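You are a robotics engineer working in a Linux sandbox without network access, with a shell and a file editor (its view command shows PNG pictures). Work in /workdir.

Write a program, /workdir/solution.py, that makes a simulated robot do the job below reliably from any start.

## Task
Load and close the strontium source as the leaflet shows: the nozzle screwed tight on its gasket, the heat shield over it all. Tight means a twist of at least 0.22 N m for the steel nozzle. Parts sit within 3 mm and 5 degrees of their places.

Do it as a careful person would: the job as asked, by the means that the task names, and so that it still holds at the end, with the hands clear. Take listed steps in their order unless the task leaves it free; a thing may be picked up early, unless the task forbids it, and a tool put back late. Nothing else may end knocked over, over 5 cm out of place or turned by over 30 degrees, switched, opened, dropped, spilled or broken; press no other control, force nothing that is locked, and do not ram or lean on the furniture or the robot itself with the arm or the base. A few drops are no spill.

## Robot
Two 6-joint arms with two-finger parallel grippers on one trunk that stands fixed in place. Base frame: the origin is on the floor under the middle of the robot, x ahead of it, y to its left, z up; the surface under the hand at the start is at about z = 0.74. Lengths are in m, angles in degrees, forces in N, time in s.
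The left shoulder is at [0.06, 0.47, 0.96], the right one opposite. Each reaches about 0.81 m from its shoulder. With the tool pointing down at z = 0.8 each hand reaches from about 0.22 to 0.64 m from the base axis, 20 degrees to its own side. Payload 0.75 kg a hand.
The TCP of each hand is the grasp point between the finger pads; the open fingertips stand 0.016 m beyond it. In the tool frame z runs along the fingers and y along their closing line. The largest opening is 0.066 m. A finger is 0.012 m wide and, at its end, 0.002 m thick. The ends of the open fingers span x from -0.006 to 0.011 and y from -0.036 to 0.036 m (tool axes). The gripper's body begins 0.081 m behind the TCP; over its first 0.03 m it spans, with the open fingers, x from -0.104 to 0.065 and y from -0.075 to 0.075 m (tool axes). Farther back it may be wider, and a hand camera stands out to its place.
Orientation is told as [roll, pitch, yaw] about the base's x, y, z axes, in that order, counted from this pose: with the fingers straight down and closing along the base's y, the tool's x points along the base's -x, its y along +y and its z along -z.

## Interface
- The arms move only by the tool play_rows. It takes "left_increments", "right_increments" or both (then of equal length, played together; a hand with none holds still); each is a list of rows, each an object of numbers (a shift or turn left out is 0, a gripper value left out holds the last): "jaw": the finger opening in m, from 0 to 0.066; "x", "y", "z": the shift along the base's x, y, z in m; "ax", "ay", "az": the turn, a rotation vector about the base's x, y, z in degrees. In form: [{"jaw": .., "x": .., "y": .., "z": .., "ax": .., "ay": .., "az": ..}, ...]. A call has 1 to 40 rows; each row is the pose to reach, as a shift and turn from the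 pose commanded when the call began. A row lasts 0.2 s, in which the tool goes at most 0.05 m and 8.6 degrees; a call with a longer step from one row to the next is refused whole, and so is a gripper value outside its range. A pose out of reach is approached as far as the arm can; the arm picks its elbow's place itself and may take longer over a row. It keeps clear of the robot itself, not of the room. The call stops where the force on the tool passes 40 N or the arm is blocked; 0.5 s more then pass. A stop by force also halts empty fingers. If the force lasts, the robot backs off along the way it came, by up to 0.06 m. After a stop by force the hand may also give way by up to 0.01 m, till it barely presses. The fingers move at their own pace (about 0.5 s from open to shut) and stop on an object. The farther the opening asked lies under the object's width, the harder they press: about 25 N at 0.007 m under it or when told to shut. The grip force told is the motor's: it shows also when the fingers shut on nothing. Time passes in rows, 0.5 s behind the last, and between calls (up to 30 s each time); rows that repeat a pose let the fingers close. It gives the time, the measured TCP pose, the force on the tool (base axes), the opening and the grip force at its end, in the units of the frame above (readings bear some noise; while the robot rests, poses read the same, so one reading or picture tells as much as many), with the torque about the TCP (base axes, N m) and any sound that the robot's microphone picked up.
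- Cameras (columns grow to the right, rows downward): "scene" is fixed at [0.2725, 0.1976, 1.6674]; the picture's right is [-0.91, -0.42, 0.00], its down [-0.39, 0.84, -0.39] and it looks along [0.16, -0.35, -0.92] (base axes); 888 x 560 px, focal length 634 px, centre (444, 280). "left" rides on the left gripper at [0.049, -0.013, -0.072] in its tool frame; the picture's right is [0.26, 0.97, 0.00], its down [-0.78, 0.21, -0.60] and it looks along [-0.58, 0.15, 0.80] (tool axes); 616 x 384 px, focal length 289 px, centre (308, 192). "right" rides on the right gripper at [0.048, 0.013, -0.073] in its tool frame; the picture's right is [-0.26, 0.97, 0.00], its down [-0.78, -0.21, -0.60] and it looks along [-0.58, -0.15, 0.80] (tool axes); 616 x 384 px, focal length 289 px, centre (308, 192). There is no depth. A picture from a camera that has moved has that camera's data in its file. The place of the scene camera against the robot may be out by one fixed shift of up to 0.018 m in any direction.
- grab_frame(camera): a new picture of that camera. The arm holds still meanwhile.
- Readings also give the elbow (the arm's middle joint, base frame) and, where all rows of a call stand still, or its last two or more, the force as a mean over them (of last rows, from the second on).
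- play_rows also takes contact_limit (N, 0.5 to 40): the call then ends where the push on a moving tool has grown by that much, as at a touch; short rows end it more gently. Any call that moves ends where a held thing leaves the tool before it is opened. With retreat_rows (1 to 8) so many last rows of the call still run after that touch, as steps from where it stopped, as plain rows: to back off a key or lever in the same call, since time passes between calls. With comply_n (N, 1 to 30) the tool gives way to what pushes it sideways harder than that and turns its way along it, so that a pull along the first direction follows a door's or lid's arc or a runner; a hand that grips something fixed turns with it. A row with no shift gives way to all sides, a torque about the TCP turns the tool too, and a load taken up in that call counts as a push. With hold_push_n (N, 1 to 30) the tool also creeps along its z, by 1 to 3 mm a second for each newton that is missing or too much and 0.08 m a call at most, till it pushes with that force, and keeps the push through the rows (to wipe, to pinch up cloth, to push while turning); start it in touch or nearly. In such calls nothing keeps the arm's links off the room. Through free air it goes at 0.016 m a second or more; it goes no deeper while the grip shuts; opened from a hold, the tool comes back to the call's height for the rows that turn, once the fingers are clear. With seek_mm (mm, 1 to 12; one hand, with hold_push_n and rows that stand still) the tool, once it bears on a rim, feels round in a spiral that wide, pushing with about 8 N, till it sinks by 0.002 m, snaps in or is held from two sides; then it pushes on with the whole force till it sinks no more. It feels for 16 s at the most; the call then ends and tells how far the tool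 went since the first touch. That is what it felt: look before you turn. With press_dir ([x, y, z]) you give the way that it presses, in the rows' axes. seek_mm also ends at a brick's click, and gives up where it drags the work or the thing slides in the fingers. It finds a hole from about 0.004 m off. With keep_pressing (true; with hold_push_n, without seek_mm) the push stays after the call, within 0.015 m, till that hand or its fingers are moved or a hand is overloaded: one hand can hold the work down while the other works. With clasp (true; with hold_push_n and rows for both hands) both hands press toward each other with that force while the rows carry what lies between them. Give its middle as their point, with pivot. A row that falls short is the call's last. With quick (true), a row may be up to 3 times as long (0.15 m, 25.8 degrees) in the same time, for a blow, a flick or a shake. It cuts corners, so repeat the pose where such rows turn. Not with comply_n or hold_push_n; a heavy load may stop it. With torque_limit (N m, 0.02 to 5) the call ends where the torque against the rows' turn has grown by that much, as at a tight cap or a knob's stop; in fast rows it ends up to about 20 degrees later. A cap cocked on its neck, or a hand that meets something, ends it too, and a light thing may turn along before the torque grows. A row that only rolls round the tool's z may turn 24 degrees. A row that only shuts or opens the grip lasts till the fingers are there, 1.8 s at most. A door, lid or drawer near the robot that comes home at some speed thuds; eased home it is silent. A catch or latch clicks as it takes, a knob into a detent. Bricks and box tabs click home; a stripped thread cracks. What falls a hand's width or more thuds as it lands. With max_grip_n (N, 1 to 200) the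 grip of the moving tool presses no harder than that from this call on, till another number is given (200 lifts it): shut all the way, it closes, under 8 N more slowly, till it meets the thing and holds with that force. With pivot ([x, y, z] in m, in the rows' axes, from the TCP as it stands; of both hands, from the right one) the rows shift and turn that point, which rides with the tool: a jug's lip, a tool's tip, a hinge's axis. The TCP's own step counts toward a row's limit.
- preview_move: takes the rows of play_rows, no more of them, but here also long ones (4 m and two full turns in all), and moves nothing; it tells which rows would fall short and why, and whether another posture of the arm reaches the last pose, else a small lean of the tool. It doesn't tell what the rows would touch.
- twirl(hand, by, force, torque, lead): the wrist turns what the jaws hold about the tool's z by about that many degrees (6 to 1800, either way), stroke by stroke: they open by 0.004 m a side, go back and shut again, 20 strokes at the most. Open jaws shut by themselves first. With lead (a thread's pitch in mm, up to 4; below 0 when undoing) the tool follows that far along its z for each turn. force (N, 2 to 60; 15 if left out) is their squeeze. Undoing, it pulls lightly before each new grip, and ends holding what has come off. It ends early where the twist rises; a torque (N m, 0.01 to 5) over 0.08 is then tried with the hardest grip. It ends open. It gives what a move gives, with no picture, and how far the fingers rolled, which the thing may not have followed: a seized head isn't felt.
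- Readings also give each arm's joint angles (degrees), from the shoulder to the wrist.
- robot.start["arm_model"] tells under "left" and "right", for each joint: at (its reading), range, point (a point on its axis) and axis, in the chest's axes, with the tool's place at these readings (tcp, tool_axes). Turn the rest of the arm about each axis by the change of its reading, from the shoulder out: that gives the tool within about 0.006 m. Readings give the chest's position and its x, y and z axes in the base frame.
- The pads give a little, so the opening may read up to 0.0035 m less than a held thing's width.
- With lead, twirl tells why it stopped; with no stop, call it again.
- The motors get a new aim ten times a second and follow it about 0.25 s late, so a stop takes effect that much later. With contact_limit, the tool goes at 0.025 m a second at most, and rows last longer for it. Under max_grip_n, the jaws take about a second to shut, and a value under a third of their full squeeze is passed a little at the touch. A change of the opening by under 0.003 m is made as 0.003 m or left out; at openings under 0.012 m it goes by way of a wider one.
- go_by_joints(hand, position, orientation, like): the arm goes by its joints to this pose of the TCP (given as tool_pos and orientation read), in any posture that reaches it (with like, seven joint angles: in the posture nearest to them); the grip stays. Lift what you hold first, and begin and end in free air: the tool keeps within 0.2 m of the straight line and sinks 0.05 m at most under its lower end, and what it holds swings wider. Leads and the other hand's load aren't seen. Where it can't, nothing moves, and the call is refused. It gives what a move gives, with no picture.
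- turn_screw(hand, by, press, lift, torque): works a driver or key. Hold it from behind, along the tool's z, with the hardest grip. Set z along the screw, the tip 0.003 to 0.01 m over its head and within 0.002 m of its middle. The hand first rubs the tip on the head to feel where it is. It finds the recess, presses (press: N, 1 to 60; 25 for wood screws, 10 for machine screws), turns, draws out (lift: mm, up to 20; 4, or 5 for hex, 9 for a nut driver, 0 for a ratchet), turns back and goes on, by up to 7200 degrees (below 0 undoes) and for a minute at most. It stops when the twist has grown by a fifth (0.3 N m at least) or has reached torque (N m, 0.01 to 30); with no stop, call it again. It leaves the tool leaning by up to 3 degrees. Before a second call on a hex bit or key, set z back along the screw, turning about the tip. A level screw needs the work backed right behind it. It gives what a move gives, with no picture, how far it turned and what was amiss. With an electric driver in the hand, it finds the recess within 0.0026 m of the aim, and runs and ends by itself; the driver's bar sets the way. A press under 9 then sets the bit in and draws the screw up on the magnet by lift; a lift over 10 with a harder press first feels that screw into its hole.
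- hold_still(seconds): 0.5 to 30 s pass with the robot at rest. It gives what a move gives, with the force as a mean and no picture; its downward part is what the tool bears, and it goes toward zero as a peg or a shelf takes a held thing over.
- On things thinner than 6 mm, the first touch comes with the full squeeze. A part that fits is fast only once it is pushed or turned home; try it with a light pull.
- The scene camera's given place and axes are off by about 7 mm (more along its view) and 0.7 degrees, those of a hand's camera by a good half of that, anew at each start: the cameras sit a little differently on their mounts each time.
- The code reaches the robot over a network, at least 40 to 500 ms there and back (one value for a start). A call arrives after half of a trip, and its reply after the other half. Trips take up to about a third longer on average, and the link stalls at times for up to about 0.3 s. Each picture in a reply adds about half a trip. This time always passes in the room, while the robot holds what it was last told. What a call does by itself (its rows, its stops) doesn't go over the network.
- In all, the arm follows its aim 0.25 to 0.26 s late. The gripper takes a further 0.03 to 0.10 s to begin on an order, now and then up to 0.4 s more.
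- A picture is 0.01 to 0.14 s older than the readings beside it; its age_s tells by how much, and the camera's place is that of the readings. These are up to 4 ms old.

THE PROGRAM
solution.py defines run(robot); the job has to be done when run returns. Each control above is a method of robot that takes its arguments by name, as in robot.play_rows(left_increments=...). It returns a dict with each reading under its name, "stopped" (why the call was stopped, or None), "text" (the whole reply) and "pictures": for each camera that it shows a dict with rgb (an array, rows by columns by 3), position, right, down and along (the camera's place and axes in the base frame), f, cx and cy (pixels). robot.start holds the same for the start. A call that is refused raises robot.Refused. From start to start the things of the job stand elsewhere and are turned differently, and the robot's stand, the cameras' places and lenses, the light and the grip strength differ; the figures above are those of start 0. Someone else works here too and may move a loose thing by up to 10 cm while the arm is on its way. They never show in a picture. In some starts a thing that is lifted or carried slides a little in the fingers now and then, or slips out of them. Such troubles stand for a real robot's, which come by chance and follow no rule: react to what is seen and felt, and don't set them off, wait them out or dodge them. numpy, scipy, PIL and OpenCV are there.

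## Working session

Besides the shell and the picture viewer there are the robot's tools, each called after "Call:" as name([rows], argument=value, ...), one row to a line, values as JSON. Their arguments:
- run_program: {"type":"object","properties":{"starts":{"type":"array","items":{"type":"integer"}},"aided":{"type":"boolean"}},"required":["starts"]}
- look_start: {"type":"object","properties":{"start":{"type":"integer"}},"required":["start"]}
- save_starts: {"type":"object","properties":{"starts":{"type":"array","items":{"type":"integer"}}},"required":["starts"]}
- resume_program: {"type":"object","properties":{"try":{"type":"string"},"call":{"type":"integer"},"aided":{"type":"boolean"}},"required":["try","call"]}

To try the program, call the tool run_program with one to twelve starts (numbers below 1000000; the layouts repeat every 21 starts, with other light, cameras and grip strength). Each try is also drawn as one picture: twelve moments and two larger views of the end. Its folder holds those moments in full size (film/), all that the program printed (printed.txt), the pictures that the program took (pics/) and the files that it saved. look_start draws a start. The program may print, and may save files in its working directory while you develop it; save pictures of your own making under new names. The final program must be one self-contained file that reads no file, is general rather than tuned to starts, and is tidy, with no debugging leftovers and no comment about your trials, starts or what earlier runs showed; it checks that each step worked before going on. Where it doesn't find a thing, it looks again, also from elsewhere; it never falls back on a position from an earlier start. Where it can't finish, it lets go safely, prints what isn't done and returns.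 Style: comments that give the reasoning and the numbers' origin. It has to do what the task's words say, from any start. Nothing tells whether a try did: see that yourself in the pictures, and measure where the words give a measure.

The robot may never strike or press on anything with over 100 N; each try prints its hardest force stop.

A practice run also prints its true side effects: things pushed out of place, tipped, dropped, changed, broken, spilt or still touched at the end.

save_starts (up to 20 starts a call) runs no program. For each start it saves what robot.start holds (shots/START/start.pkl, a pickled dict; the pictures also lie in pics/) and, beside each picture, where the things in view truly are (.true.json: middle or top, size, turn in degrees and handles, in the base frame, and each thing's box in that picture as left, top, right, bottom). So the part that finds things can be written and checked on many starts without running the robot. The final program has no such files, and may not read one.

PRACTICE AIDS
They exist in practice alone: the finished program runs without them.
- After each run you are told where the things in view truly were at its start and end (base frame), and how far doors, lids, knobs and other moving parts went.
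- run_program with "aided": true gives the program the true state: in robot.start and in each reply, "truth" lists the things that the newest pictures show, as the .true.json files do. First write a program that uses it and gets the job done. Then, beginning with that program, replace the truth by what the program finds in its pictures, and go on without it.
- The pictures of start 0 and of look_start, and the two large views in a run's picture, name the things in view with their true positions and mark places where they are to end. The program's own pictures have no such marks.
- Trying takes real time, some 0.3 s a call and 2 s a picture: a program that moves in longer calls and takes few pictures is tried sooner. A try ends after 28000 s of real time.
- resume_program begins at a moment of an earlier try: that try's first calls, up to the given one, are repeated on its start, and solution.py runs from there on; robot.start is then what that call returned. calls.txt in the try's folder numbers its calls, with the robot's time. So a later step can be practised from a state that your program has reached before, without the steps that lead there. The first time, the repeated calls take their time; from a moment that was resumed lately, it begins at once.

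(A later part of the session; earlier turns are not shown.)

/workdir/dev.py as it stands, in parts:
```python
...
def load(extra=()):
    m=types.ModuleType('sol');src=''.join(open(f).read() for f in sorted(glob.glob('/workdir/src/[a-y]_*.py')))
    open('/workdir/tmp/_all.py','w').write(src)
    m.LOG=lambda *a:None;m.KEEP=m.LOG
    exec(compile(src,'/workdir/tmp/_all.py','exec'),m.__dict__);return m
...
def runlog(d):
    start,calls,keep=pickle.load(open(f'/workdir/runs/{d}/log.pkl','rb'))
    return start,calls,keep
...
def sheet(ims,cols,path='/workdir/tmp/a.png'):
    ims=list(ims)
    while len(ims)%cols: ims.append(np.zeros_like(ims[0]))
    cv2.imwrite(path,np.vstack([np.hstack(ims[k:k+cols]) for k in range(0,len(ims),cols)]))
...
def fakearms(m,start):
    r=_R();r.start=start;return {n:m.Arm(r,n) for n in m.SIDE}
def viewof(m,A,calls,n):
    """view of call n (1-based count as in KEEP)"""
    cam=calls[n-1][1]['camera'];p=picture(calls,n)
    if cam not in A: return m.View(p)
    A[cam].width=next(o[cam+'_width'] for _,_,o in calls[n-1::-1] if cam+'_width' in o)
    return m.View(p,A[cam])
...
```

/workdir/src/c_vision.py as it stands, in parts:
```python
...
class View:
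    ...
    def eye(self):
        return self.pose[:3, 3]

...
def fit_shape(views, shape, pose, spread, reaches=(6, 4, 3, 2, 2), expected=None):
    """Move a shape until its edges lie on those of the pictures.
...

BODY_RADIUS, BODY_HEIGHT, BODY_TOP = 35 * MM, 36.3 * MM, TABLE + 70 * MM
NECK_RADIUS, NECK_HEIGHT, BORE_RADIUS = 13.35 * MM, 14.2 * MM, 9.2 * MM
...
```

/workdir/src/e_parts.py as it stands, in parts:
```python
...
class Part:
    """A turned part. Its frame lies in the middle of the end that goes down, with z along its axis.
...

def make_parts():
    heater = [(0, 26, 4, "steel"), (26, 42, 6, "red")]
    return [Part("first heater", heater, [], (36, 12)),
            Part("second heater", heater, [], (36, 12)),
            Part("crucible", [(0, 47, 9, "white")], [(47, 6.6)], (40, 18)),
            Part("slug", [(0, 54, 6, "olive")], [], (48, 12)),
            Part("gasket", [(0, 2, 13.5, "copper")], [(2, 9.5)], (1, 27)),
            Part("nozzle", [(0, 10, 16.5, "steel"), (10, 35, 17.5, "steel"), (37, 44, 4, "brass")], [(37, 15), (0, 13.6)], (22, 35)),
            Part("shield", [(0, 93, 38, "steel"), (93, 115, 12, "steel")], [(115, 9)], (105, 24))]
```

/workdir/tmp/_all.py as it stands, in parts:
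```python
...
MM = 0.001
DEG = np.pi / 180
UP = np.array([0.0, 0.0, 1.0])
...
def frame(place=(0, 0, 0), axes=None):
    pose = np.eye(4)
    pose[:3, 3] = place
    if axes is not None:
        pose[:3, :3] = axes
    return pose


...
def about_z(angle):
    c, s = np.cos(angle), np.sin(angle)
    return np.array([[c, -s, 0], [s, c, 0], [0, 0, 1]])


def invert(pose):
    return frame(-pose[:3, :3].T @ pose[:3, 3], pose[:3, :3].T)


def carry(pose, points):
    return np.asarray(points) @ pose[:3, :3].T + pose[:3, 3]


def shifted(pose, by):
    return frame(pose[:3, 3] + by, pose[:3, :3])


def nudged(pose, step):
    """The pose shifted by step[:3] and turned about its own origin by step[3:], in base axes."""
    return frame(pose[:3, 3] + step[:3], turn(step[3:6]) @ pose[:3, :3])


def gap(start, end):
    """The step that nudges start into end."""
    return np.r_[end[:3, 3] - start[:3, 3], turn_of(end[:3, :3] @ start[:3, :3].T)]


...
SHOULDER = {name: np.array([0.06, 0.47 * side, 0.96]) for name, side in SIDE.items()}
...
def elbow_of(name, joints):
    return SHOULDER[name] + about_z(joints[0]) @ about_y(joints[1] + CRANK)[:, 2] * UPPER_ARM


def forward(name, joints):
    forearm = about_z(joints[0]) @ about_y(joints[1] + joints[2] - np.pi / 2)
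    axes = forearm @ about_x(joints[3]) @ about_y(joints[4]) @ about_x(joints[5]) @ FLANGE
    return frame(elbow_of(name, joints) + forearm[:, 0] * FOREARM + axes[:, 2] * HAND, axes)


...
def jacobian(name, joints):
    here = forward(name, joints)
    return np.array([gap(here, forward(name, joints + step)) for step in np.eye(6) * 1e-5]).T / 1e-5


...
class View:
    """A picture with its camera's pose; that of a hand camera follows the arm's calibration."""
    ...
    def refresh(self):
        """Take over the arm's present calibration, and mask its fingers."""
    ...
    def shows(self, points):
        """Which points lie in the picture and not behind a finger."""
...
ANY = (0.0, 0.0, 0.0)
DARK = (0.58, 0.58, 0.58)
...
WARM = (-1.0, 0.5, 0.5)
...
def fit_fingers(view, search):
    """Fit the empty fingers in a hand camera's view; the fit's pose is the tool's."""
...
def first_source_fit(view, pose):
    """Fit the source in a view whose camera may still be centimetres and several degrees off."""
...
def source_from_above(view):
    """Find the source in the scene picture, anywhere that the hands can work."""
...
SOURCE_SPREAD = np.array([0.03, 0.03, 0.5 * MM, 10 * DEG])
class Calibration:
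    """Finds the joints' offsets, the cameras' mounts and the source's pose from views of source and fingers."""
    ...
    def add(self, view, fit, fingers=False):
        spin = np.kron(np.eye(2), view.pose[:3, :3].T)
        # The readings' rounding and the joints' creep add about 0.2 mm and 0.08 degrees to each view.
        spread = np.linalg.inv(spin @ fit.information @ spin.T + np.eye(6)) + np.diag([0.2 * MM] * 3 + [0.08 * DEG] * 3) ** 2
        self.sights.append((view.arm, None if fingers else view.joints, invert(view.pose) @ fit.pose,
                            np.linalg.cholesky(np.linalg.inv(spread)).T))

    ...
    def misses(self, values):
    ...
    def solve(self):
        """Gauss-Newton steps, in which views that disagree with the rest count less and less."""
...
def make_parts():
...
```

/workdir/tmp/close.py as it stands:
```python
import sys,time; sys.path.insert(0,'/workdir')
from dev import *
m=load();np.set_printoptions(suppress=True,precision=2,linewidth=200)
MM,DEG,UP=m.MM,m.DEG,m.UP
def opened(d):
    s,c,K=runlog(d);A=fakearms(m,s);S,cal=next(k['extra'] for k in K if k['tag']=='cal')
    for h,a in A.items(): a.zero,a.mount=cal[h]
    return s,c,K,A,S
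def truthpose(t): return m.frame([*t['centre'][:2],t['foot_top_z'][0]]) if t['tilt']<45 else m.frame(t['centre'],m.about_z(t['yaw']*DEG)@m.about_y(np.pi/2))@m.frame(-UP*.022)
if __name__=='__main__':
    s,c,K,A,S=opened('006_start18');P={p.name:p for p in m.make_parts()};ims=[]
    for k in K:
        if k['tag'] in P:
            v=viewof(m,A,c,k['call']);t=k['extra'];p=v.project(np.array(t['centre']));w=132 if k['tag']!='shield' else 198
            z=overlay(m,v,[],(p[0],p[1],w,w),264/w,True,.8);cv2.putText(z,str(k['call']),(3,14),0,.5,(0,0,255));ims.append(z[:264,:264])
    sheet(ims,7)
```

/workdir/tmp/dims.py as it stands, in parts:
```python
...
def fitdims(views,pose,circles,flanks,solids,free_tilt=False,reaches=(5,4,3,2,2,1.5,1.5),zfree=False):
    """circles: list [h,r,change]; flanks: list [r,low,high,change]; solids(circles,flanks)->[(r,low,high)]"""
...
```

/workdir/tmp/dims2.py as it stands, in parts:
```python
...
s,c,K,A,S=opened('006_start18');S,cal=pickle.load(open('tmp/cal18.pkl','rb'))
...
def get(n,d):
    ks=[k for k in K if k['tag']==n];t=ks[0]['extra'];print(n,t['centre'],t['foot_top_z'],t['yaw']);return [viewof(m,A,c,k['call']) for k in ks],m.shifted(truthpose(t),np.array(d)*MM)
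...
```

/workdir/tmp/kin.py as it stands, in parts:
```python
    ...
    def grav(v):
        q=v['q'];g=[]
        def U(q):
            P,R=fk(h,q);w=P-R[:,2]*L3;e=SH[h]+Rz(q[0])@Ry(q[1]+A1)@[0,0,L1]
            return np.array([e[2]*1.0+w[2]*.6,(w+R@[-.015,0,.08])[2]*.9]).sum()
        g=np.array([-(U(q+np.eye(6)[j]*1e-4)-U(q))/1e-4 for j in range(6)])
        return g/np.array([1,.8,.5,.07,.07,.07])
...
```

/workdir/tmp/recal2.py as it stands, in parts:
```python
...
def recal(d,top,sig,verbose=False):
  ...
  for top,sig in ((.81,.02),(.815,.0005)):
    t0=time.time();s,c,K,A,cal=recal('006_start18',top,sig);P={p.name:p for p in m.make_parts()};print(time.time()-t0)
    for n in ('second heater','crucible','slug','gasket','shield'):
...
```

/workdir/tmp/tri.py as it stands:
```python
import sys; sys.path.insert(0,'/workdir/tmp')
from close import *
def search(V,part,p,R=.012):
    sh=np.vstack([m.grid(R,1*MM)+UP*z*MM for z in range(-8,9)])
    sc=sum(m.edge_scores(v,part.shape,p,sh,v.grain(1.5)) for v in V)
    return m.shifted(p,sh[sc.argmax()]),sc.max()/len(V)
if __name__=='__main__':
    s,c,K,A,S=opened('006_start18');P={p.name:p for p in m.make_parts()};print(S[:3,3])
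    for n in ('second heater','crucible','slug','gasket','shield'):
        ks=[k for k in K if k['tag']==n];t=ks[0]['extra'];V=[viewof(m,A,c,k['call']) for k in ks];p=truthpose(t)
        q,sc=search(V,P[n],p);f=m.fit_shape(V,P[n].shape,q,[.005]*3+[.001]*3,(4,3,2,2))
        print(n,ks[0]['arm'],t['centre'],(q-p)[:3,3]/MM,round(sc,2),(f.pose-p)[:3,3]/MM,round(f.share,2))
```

View /workdir/tmp/a.png

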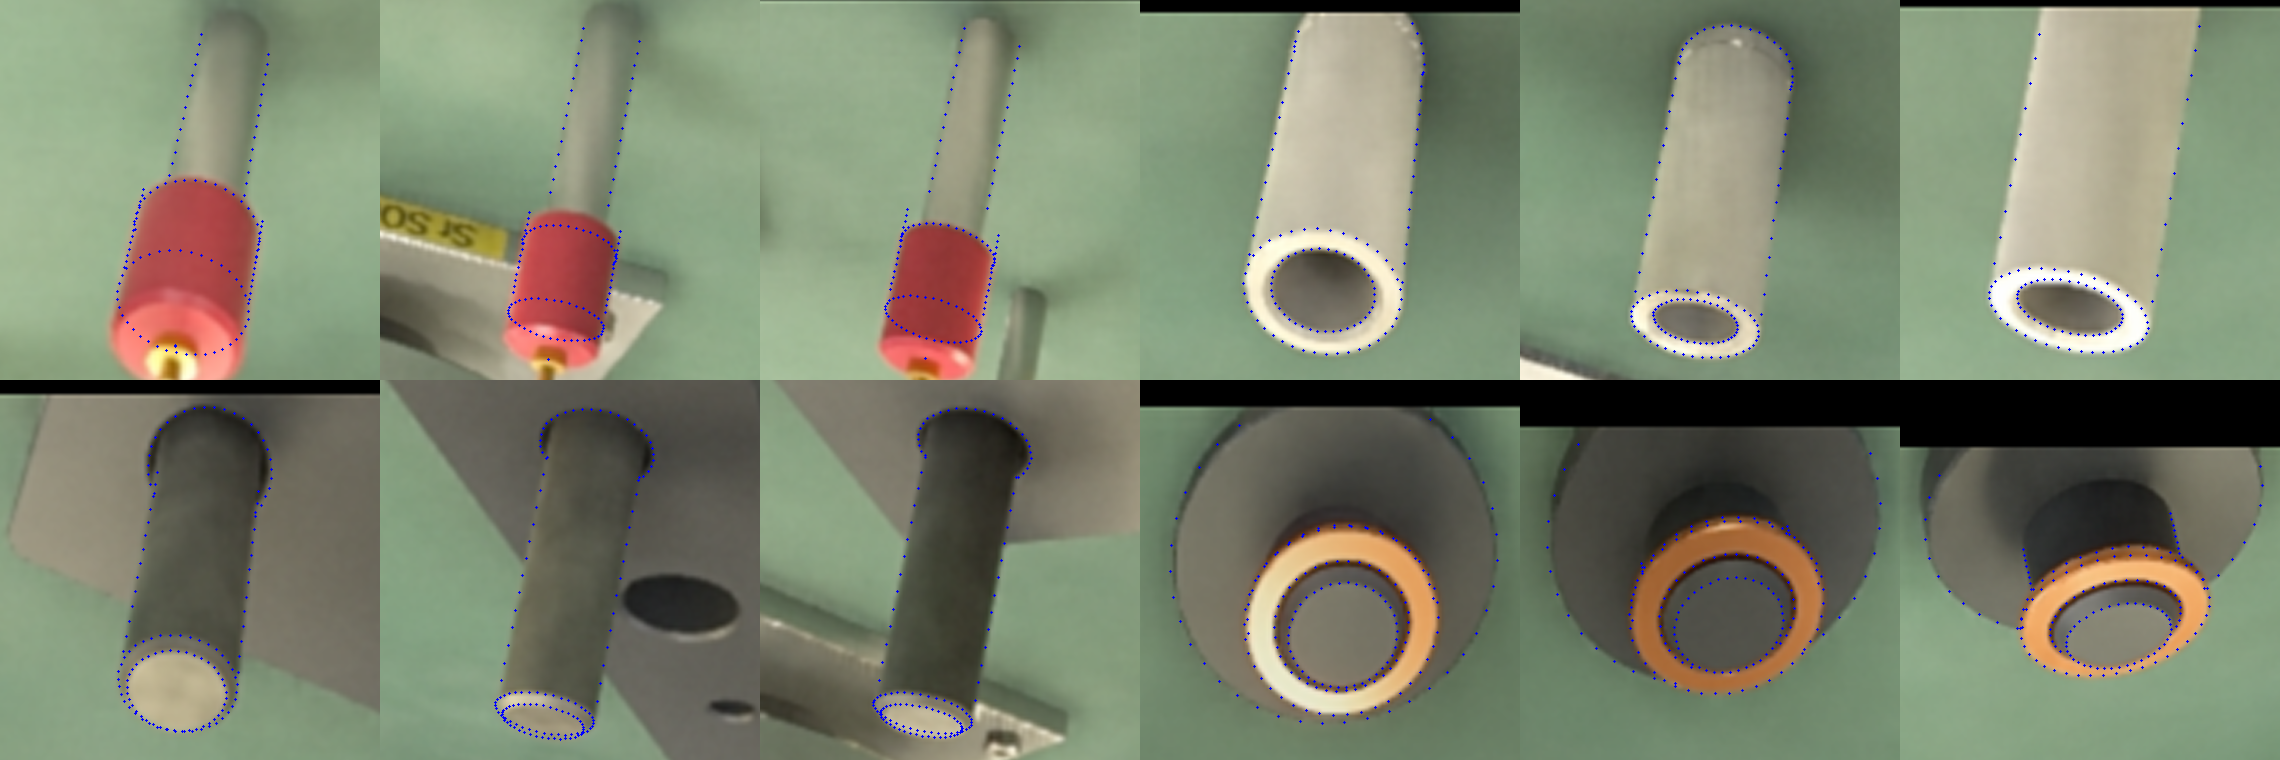

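```bash
cd /workdir; cat > tmp/dims3.py <<'E'
import sys; sys.path.insert(0,'/workdir/tmp')
from dims2 import *
V,p=get('second heater',(-7.3,1.2,0));ims+=fitdims(V,p,[(0,3.5,ANY),(32,6,WARM),(46.5,6,WARM),(53,.8,ANY)],[(3.5,1,30,ANY),(6,33,45,WARM)],lambda c,f:[(min(f[0][0],c[0][1]),c[0][0],c[1][0]),(min(f[1][0],c[1][1],c[2][1]),c[1][0],c[2][0])],reaches=(3,2,2,1.5,1.5))
V,p=get('shield',(-6.7,-.5,0));ims+=fitdims(V,p,[(0,38,ANY),(93,38,ANY),(93,12,ANY),(115,12,ANY),(115,8,DARK)],[(38,2,85,ANY),(12,95,113,ANY)],lambda c,f:[(min(f[0][0],c[0][1],c[1][1]),c[0][0],min(c[1][0],c[2][0])),(min(f[1][0],c[2][1],c[3][1]),c[2][0],min(c[3][0],c[4][0]))],reaches=(6,5,4,3,2,2,1.5,1.5))
V,p=get('nozzle',(-7,0,0))
from tri import search
P={p.name:p for p in m.make_parts()}
best=max([search(V,P['nozzle'],m.frame(m.carry(p,.022*UP),m.about_z(a*DEG)@p[:3,:3])@m.frame(-.022*UP),.005) for a in (0,90,180,270)],key=lambda x:x[1]);print(best)
ims+=fitdims(V,best[0],[(0,16.5,ANY),(10,17.5,ANY),(34,17.5,ANY),(37,15,ANY),(37,4,ANY),(44,4,ANY)],[(16.5,1,9,ANY),(17.5,11,33,ANY),(4,38,43,ANY)],lambda c,f:[(min(f[0][0],c[0][1]),c[0][0],c[1][0]),(min(f[1][0],c[1][1],c[2][1]),c[1][0],c[2][0]),(c[3][1],c[2][0],min(c[3][0],c[4][0])),(min(f[2][0],c[4][1],c[5][1]),c[4][0],c[5][0])],free_tilt=True,zfree=True,reaches=(5,4,3,2,2,1.5,1.5))
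sheet(ims,5)
E
python3 tmp/dims3.py
```

```text
second heater [0.4, 0.148, 0.763] [0.74, 0.787] 109.0
 pose [392.74 149.18 740.  ] [0. 0. 1.] dv [[-0.19, 0.03, -0.09], [-0.03, 0.07, 0.09], [0.21, -0.1, 0.01]]
  circle h 1.32 r 3.96 n 71 good 0.63
  circle h 32.28 r 5.97 n 66 good 0.98
  circle h 47.33 r 6.16 n 104 good 0.72
  circle h 52.69 r 0.55 n 113 good 0.56
  flank r 3.76 n 79 good 0.48
  flank r 6.01 n 84 good 0.98
shield [0.465, -0.143, 0.797] [0.74, 0.855] 154.0
 pose [ 458.84 -142.49  740.  ] [ 0. -0.  1.] dv [[0.26, -0.43, 0.1], [-0.56, -0.08, -0.65], [0.3, 0.51, 0.55]]
  circle h -0.57 r 38.57 n 4 good 0.75
  circle h 92.30 r 38.26 n 103 good 0.89
  circle h 92.67 r 14.06 n 60 good 0.90
  circle h 114.66 r 14.17 n 113 good 0.83
  circle h 114.79 r 8.74 n 120 good 0.97
  flank r 38.44 n 70 good 0.71
  flank r 14.13 n 74 good 0.84
nozzle [0.341, 0.088, 0.757] [0.74, 0.775] -87.0
(array([[-0.  , -1.  , -0.05,  0.34],
       [ 0.  , -0.05,  1.  ,  0.07],
       [-1.  ,  0.  ,  0.  ,  0.76],
       [ 0.  ,  0.  ,  0.  ,  1.  ]]), np.float64(0.30107258060341696))
 pose [335.03  68.63 758.49] [-0.05  1.   -0.  ] dv [[0.05, 0.2, -0.11], [-0.16, -0.23, -0.04], [0.07, -0.25, 0.16], [0.04, 0.28, -0.0]]
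  circle h -0.11 r 17.48 n 76 good 0.82
  circle h 9.84 r 17.29 n 77 good 0.40
  circle h 34.84 r 17.58 n 83 good 0.64
  circle h 37.38 r 15.76 n 59 good 0.36
  circle h 35.97 r 2.08 n 50 good 0.68
  circle h 43.94 r 4.57 n 125 good 0.74
  flank r 17.65 n 106 good 0.82
  flank r 17.65 n 101 good 0.67
  flank r 4.43 n 86 good 0.63
```

View /workdir/tmp/a.png

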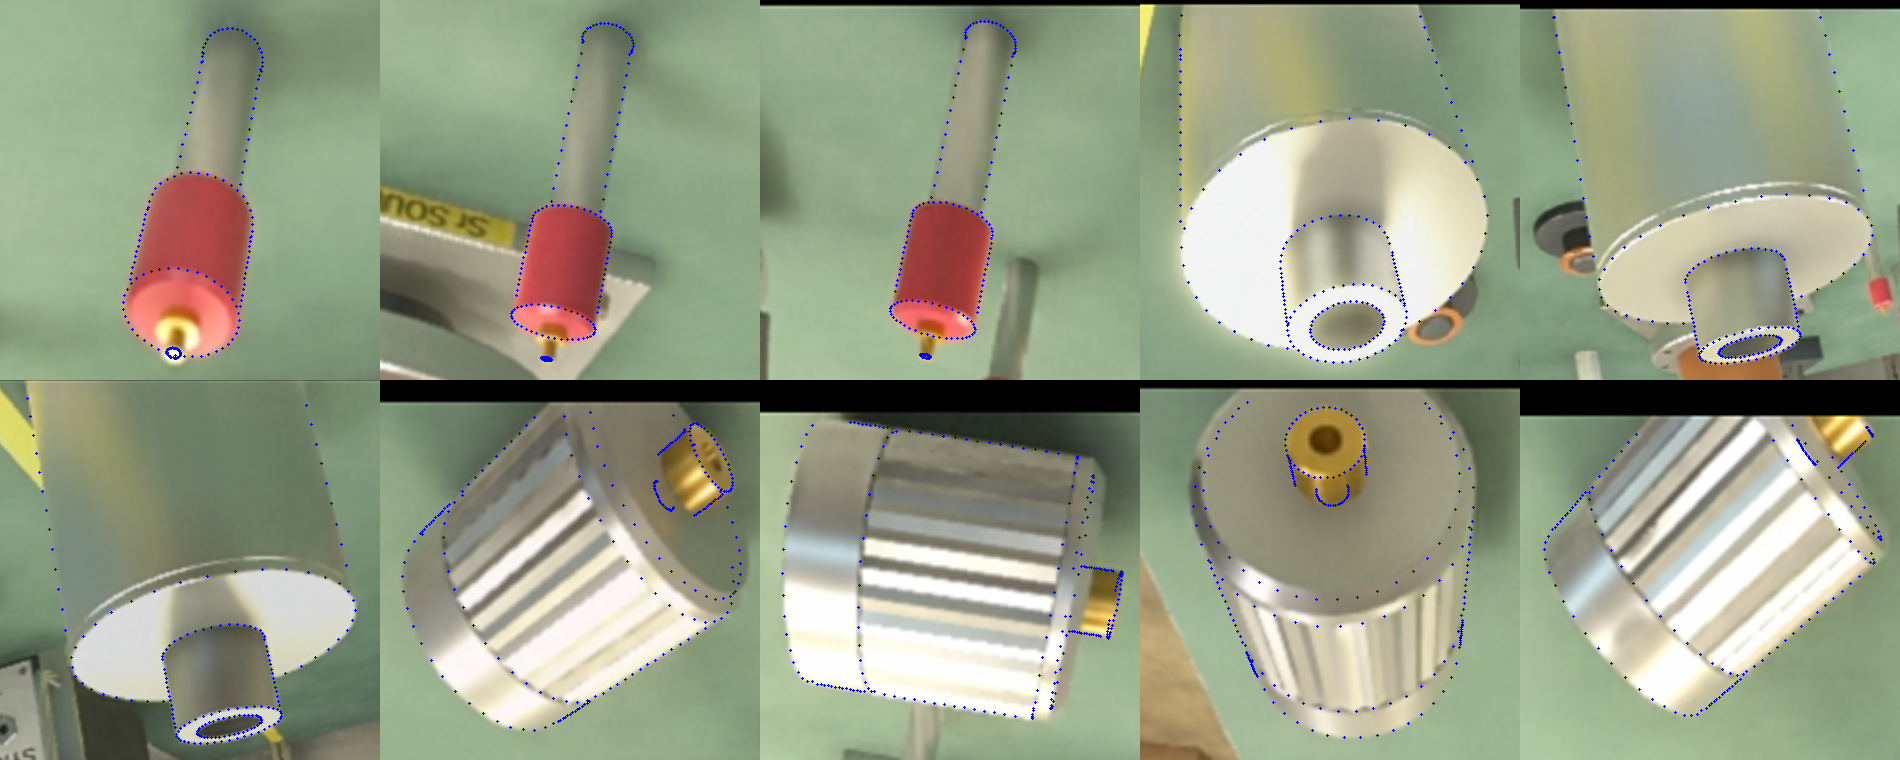

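```bash
cd /workdir; python3 - <<'E'
s=open('src/e_parts.py').read()
a=s.index("def make_parts():")
s=s[:a]+'''def make_parts():
    heater = [(0, 32, 3.75, "steel"), (32, 47, 6, "red")]
    return [Part("first heater", heater, [], (40, 12)),
            Part("second heater", heater, [], (40, 12)),
            Part("crucible", [(0, 47.3, 9, "white")], [(47.3, 6.1)], (41, 18)),
            Part("slug", [(0, 53.5, 5.9, "olive")], [], (48, 12)),
            Part("gasket", [(0, 2, 13.5, "copper")], [(2, 9.5), (0, 9.5)], (1, 27)),
            Part("nozzle", [(0, 35, 17.5, "steel"), (35, 38, 15.5, "steel"), (38, 44, 4.5, "brass")], [(0, 13.6)], (22, 35)),
            Part("shield", [(0, 92.5, 38.2, "steel"), (92.5, 115, 14, "steel")], [(115, 8.8)], (105, 28))]
'''
open('src/e_parts.py','w').write(s)
s=open('src/c_vision.py').read()
s=s.replace("TABLE + 70 * MM","TABLE + 74.2 * MM")
open('src/c_vision.py','w').write(s)
E
cat > tmp/grav.py <<'E'
import sys; sys.path.insert(0,'/workdir/tmp')
from recal2 import *
import pickle,os
from scipy.optimize import least_squares
if not os.path.exists('tmp/grav.pkl'):
    s,c,K,A,cal=recal('006_start18',.8142,.0005);P={p.name:p for p in m.make_parts()}
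    obs=[(a.name,j,seen,wh,'source' if j is not None else None) for a,j,seen,wh in cal.sights];T={}
    for n in ('second heater','crucible','slug','gasket','shield'):
        ks=[k for k in K if k['tag']==n];t=ks[0]['extra'];V=[viewof(m,A,c,k['call']) for k in ks];p=truthpose(t);T[n]=p
        q=m.fit_shape(V,P[n].shape,m.shifted(p,[-.007,0,0]),[.005]*3+[.001]*3,(5,4,3,2,2)).pose
        for v in V:
            f=m.fit_shape([v],P[n].shape,q,[.003]*3+[2*DEG]*3,(3,2,2));cal.add(v,f);a,j,seen,wh=cal.sights[-1];obs.append((a.name,j,seen,wh,n));print(n,round(f.share,2),m.gap(q,f.pose)/([MM]*3+[DEG]*3))
    pickle.dump((obs,T,{n:a.given_mount for n,a in A.items()},cal.values),open('tmp/grav.pkl','wb'))
obs,T,GM,v0=pickle.load(open('tmp/grav.pkl','rb'));names=list(T)
def moments(n,j):
    el=m.elbow_of(n,j);tool=m.forward(n,j);wr=m.carry(tool,-m.HAND*UP);hand=m.carry(tool,-.11*UP)
    J=m.jacobian(n,j);ax=J[3:].T;pts=[m.SHOULDER[n],m.SHOULDER[n],el,wr,wr,wr]
    ms=[((m.SHOULDER[n]+el)/2,.8,1),((el+wr)/2,.8,2),(hand,.9,5)]
    return np.array([sum(ax[k]@np.cross(p-pts[k],-9.81*w*UP) for p,w,last in ms if k<=last) for k in range(6)])
M=[None if j is None else moments(n,j) for n,j,_,_,_ in obs];print(np.array([x for x in M if x is not None])[::4])
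def res(x,sig,truth):
    src=m.frame(x[:3],m.about_z(x[3]));ar={'left':x[4:16],'right':x[16:28]};comp=x[28:34];shift=x[34:37];dp=x[37:].reshape(-1,3)
    r=[np.r_[x[4:28]/np.tile(np.r_[m.ZERO_SPREAD,m.MOUNT_SPREAD],2)],comp/sig[0],shift/sig[1],dp.ravel()/truth]
    for (n,j,seen,wh,what),mo in zip(obs,M):
        W=src if what=='source' else None if what is None else m.shifted(T[what],dp[names.index(what)]+shift)
        it=np.eye(4) if j is None else m.invert(m.forward(n,j+ar[n][:6]+comp*mo))@W
        r.append(wh@m.gap(seen,m.invert(m.nudged(GM[n],ar[n][6:]))@it))
    return np.concatenate(r)
for label,sig in (('zero only',(1e-6,1e-6)),('shift',(1e-6,.02)),('comp',(.5*DEG,1e-6)),('both',(.5*DEG,.02))):
    x=np.r_[v0,np.zeros(9+3*len(names))]
    for it in range(5):
        r=res(x,sig,.4*MM);J=np.array([res(x+d,sig,.4*MM)-r for d in np.eye(len(x))*1e-7]).T/1e-7;w=1/(1+(r/3)**2) if it>1 else np.ones(len(r));x=x-np.linalg.solve(J.T*w@J,J.T*w@r)
    r=res(x,sig,.4*MM);print(label,'cost',(9*np.log(1+(r/3)**2)).sum().round(1),len(r),'src',x[:3]/MM,'\n  zero',x[4:10]/DEG,x[16:22]/DEG,'\n  comp deg/Nm',x[28:34]/DEG,'shift',x[34:37]/MM,'dp',(x[37:]/MM).round(1))
E
python3 tmp/grav.py
```

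```text
006_start18 0.8142 0.0005 src [517.87 115.45 813.52] [array([-2.21,  0.2 , -0.03,  5.62,  0.86, -5.25]), array([ 1.21,  0.16,  0.17, -3.1 ,  0.85, -3.58])] chi 0.696838445349667
second heater 0.83 [-0.3  -0.01  0.55 -0.48 -0.25  0.  ]
second heater 0.8 [-0.02  0.26  0.45  0.42 -1.04 -0.  ]
second heater 0.79 [ 0.04 -0.77  0.29 -1.79  0.33 -0.  ]
crucible 0.89 [-0.77  0.16  0.57 -0.34  0.07  0.  ]
crucible 0.9 [ 1.04  0.25  0.62  0.3  -1.24  0.  ]
crucible 0.87 [-0.86  1.46  0.89 -0.41  0.46 -0.  ]
slug 0.8 [-0.28 -0.37 -0.43 -0.24  0.34  0.  ]
slug 0.68 [ 0.94  0.27 -0.2  -0.25 -0.62  0.  ]
slug 0.61 [ 0.68 -1.66  0.11 -1.55 -0.17 -0.  ]
gasket 0.68 [-0.79 -0.86  2.    0.47 -1.52  0.  ]
gasket 0.74 [-0.17  0.02 -0.41  0.18  0.04  0.  ]
gasket 0.66 [-0.4   0.72  0.57 -0.09  0.2   0.  ]
shield 0.83 [-0.93 -0.88  0.54 -0.17  0.32  0.  ]
shield 0.9 [-0.78 -0.17 -0.65  0.11  0.02  0.  ]
shield 0.94 [-0.16  1.09  0.57  0.19 -0.03  0.  ]
[[ 0.    8.53  3.93 -0.01  0.12  0.  ]
 [-0.    7.87  3.8  -0.19  0.27 -0.  ]
 [ 0.    9.92  4.18  0.23  0.34 -0.  ]
 [ 0.    6.51  3.02  0.02  0.34  0.  ]
 [-0.    9.76  3.9  -0.3   0.17  0.  ]
 [-0.    6.6   2.67  0.31 -0.33  0.  ]
 [ 0.    6.32  3.61 -0.02  0.33 -0.  ]]
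zero only cost 309.2 282 src [521.26 114.77 814.23] 
  zero [-2.05  0.56 -0.75  5.64  0.98 -4.94] [ 0.93  0.44 -0.45 -2.95  1.02 -3.74] 
  comp deg/Nm [ 0. -0. -0.  0. -0.  0.] shift [-0. -0. -0.] dp [-2.9 -0.6 -0.2 -4.3 -0.1 -0.2 -0.8  0.2 -0.2 -3.5 -0.5 -0.4 -1.7  0.6  0.3]
shift cost 173.1 282 src [518.21 115.37 812.2 ] 
  zero [-2.21  0.38 -0.12  5.65  0.8  -5.11] [ 1.15  0.27  0.16 -2.97  0.82 -3.7 ] 
  comp deg/Nm [ 0. -0. -0.  0. -0.  0.] shift [-6.31  0.36 -1.69] dp [-0.6  0.7  0.2 -0.8 -0.8 -0.3  1.   0.2  0.1  0.  -0.  -0.3  0.4 -0.2  0.3]
comp cost 290.0 282 src [522.19 114.86 814.29] 
  zero [-2.    1.05 -1.01  5.65  1.06 -4.91] [ 0.88  1.07 -0.83 -2.95  1.18 -3.78] 
  comp deg/Nm [ 0.   -0.04  0.02 -0.11 -0.36  0.  ] shift [-0. -0. -0.] dp [-2.4 -0.6 -0.2 -3.4  0.1  0.3 -0.4  0.4 -0.3 -2.8 -0.9 -0.4 -1.1  0.6 -0.2]
both cost 167.7 282 src [518.61 115.28 811.57] 
  zero [-2.19  0.75 -0.38  5.64  0.86 -5.09] [ 1.13  0.68 -0.14 -2.97  0.91 -3.68] 
  comp deg/Nm [ 0.   -0.03  0.03  0.18 -0.05  0.  ] shift [-5.95  0.28 -2.35] dp [-0.5  0.6  0.2 -0.8 -0.7 -0.1  1.   0.3  0.1 -0.  -0.2 -0.3  0.4 -0.1  0.2]
```

```bash
cd /workdir; cat > tmp/off.py <<'E'
import sys; sys.path.insert(0,'/workdir/tmp')
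from tri import *
P={p.name.split()[-1]:p for p in m.make_parts()}
for d in sys.argv[1:]:
    s,c,K=runlog(d);A=fakearms(m,s);m.SOURCE_SPREAD[2]=.02
    sc=[n for n in range(1,len(c)+1) if c[n-1][0]=='grab_frame' and c[n-1][1]['camera']=='scene']
    sv=viewof(m,A,c,sc[0]) if sc else m.View(s['pictures']['scene']);src,_=m.source_from_above(sv);cal=m.Calibration(list(A.values()),src);loc=set();V=[]
    for n in range(1,min(len(c),60)+1):
        if c[n-1][0]!='grab_frame' or n in sc:continue
        v=viewof(m,A,c,n);f=m.fit_fingers(v,v.arm.name not in loc)
        if f.share>.6: loc.add(v.arm.name);cal.add(v,f,True);cal.solve();v.refresh()
        fit=m.fit_shape([v],m.source_shape,cal.source,[5*MM]*3+[2*DEG]*3,(8,6,4,3,2,2))
        if fit.share<.7: fit=m.first_source_fit(v,cal.source)
        if fit.share>.6: cal.add(v,fit);cal.solve();V.append(v)
    print(d,len(V),cal.source[:3,3]/MM,[(a.zero/DEG) for a in A.values()],'chi',np.sqrt((cal.misses(cal.values)**2).mean()))
    for v in V:v.refresh()
    T=s.get('truth') or json.load(open(f"shots/{d.split('start')[1]}/pics/000_scene.true.json"))['things']
    for t in T:
        n=t['name'].split()[-1]
        if n in ('heater','crucible','gasket') :
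            p=truthpose(t);W=[v for v in V if v.shows(m.carry(p,[[0,0,0],[0,0,P[n].length]])).all()]
            if len(W)<3:continue
            q,scr=search(W,P[n],p);f=m.fit_shape(W,P[n].shape,q,[.005]*3+[.001]*3,(3,2,2));print('   ',n,len(W),t['centre'],(f.pose-p)[:3,3]/MM,round(f.share,2))
E
sed -i '1s/^/import json\n/' tmp/off.py; (python3 tmp/off.py 005_start2 005_start11 006_start13 > tmp/o1.txt 2>&1 &  python3 tmp/off.py 005_start14 005_start18 > tmp/o2.txt 2>&1; wait); cat tmp/o1.txt tmp/o2.txt
```

```text
005_start2 6 [471.05 164.8  809.34] [array([-0.16,  0.41, -0.02,  0.03,  0.71,  4.91]), array([0., 0., 0., 0., 0., 0.])] chi 0.733615346210546
    heater 6 [0.584, 0.17, 0.763] [-3.16 -1.12 -6.15] 0.69
    crucible 4 [0.654, 0.22, 0.764] [-1.75 -0.48 -6.52] 0.59
005_start11 9 [475.58  20.8  813.09] [array([-0.05,  0.52, -0.43,  2.03,  1.37, -0.24]), array([0., 0., 0., 0., 0., 0.])] chi 0.7011209038178845
    heater 5 [0.433, -0.082, 0.763] [ 0.67  4.67 -1.43] 0.9
006_start13 12 [473.67  18.33 809.37] [array([ 0.32,  0.59, -0.14,  0.19,  0.93, -0.96]), array([0., 0., 0., 0., 0., 0.])] chi 0.4770198023823832
    heater 10 [0.585, -0.051, 0.763] [ 0.76  2.24 -7.06] 0.89
    gasket 10 [0.52, -0.151, 0.759] [-1.23  1.98 -5.97] 0.76
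005_start14 13 [478.49 -78.49 811.32] [array([ 0.03,  0.2 ,  0.6 ,  1.78, -0.51,  0.22]), array([0., 0., 0., 0., 0., 0.])] chi 3.386239264742877
    heater 4 [0.418, 0.142, 0.763] [-1.01  6.35 -1.67] 0.58
    heater 11 [0.566, -0.098, 0.763] [ 4.29  7.32 -3.99] 0.69
    gasket 5 [0.371, -0.181, 0.759] [ 3.62  3.76 -2.68] 0.62
005_start18 13 [531.01 133.86 813.31] [array([-0.03,  0.12,  0.13,  5.71,  0.87, -4.75]), array([0., 0., 0., 0., 0., 0.])] chi 1.2866289976811982
    heater 4 [0.418, 0.08, 0.763] [ 6.17 12.81 -5.42] 0.36
    crucible 8 [0.645, 0.148, 0.764] [ 2.98  4.58 -3.  ] 0.19
    gasket 6 [0.554, -0.034, 0.759] [10.14 10.83 -4.21] 0.22
```

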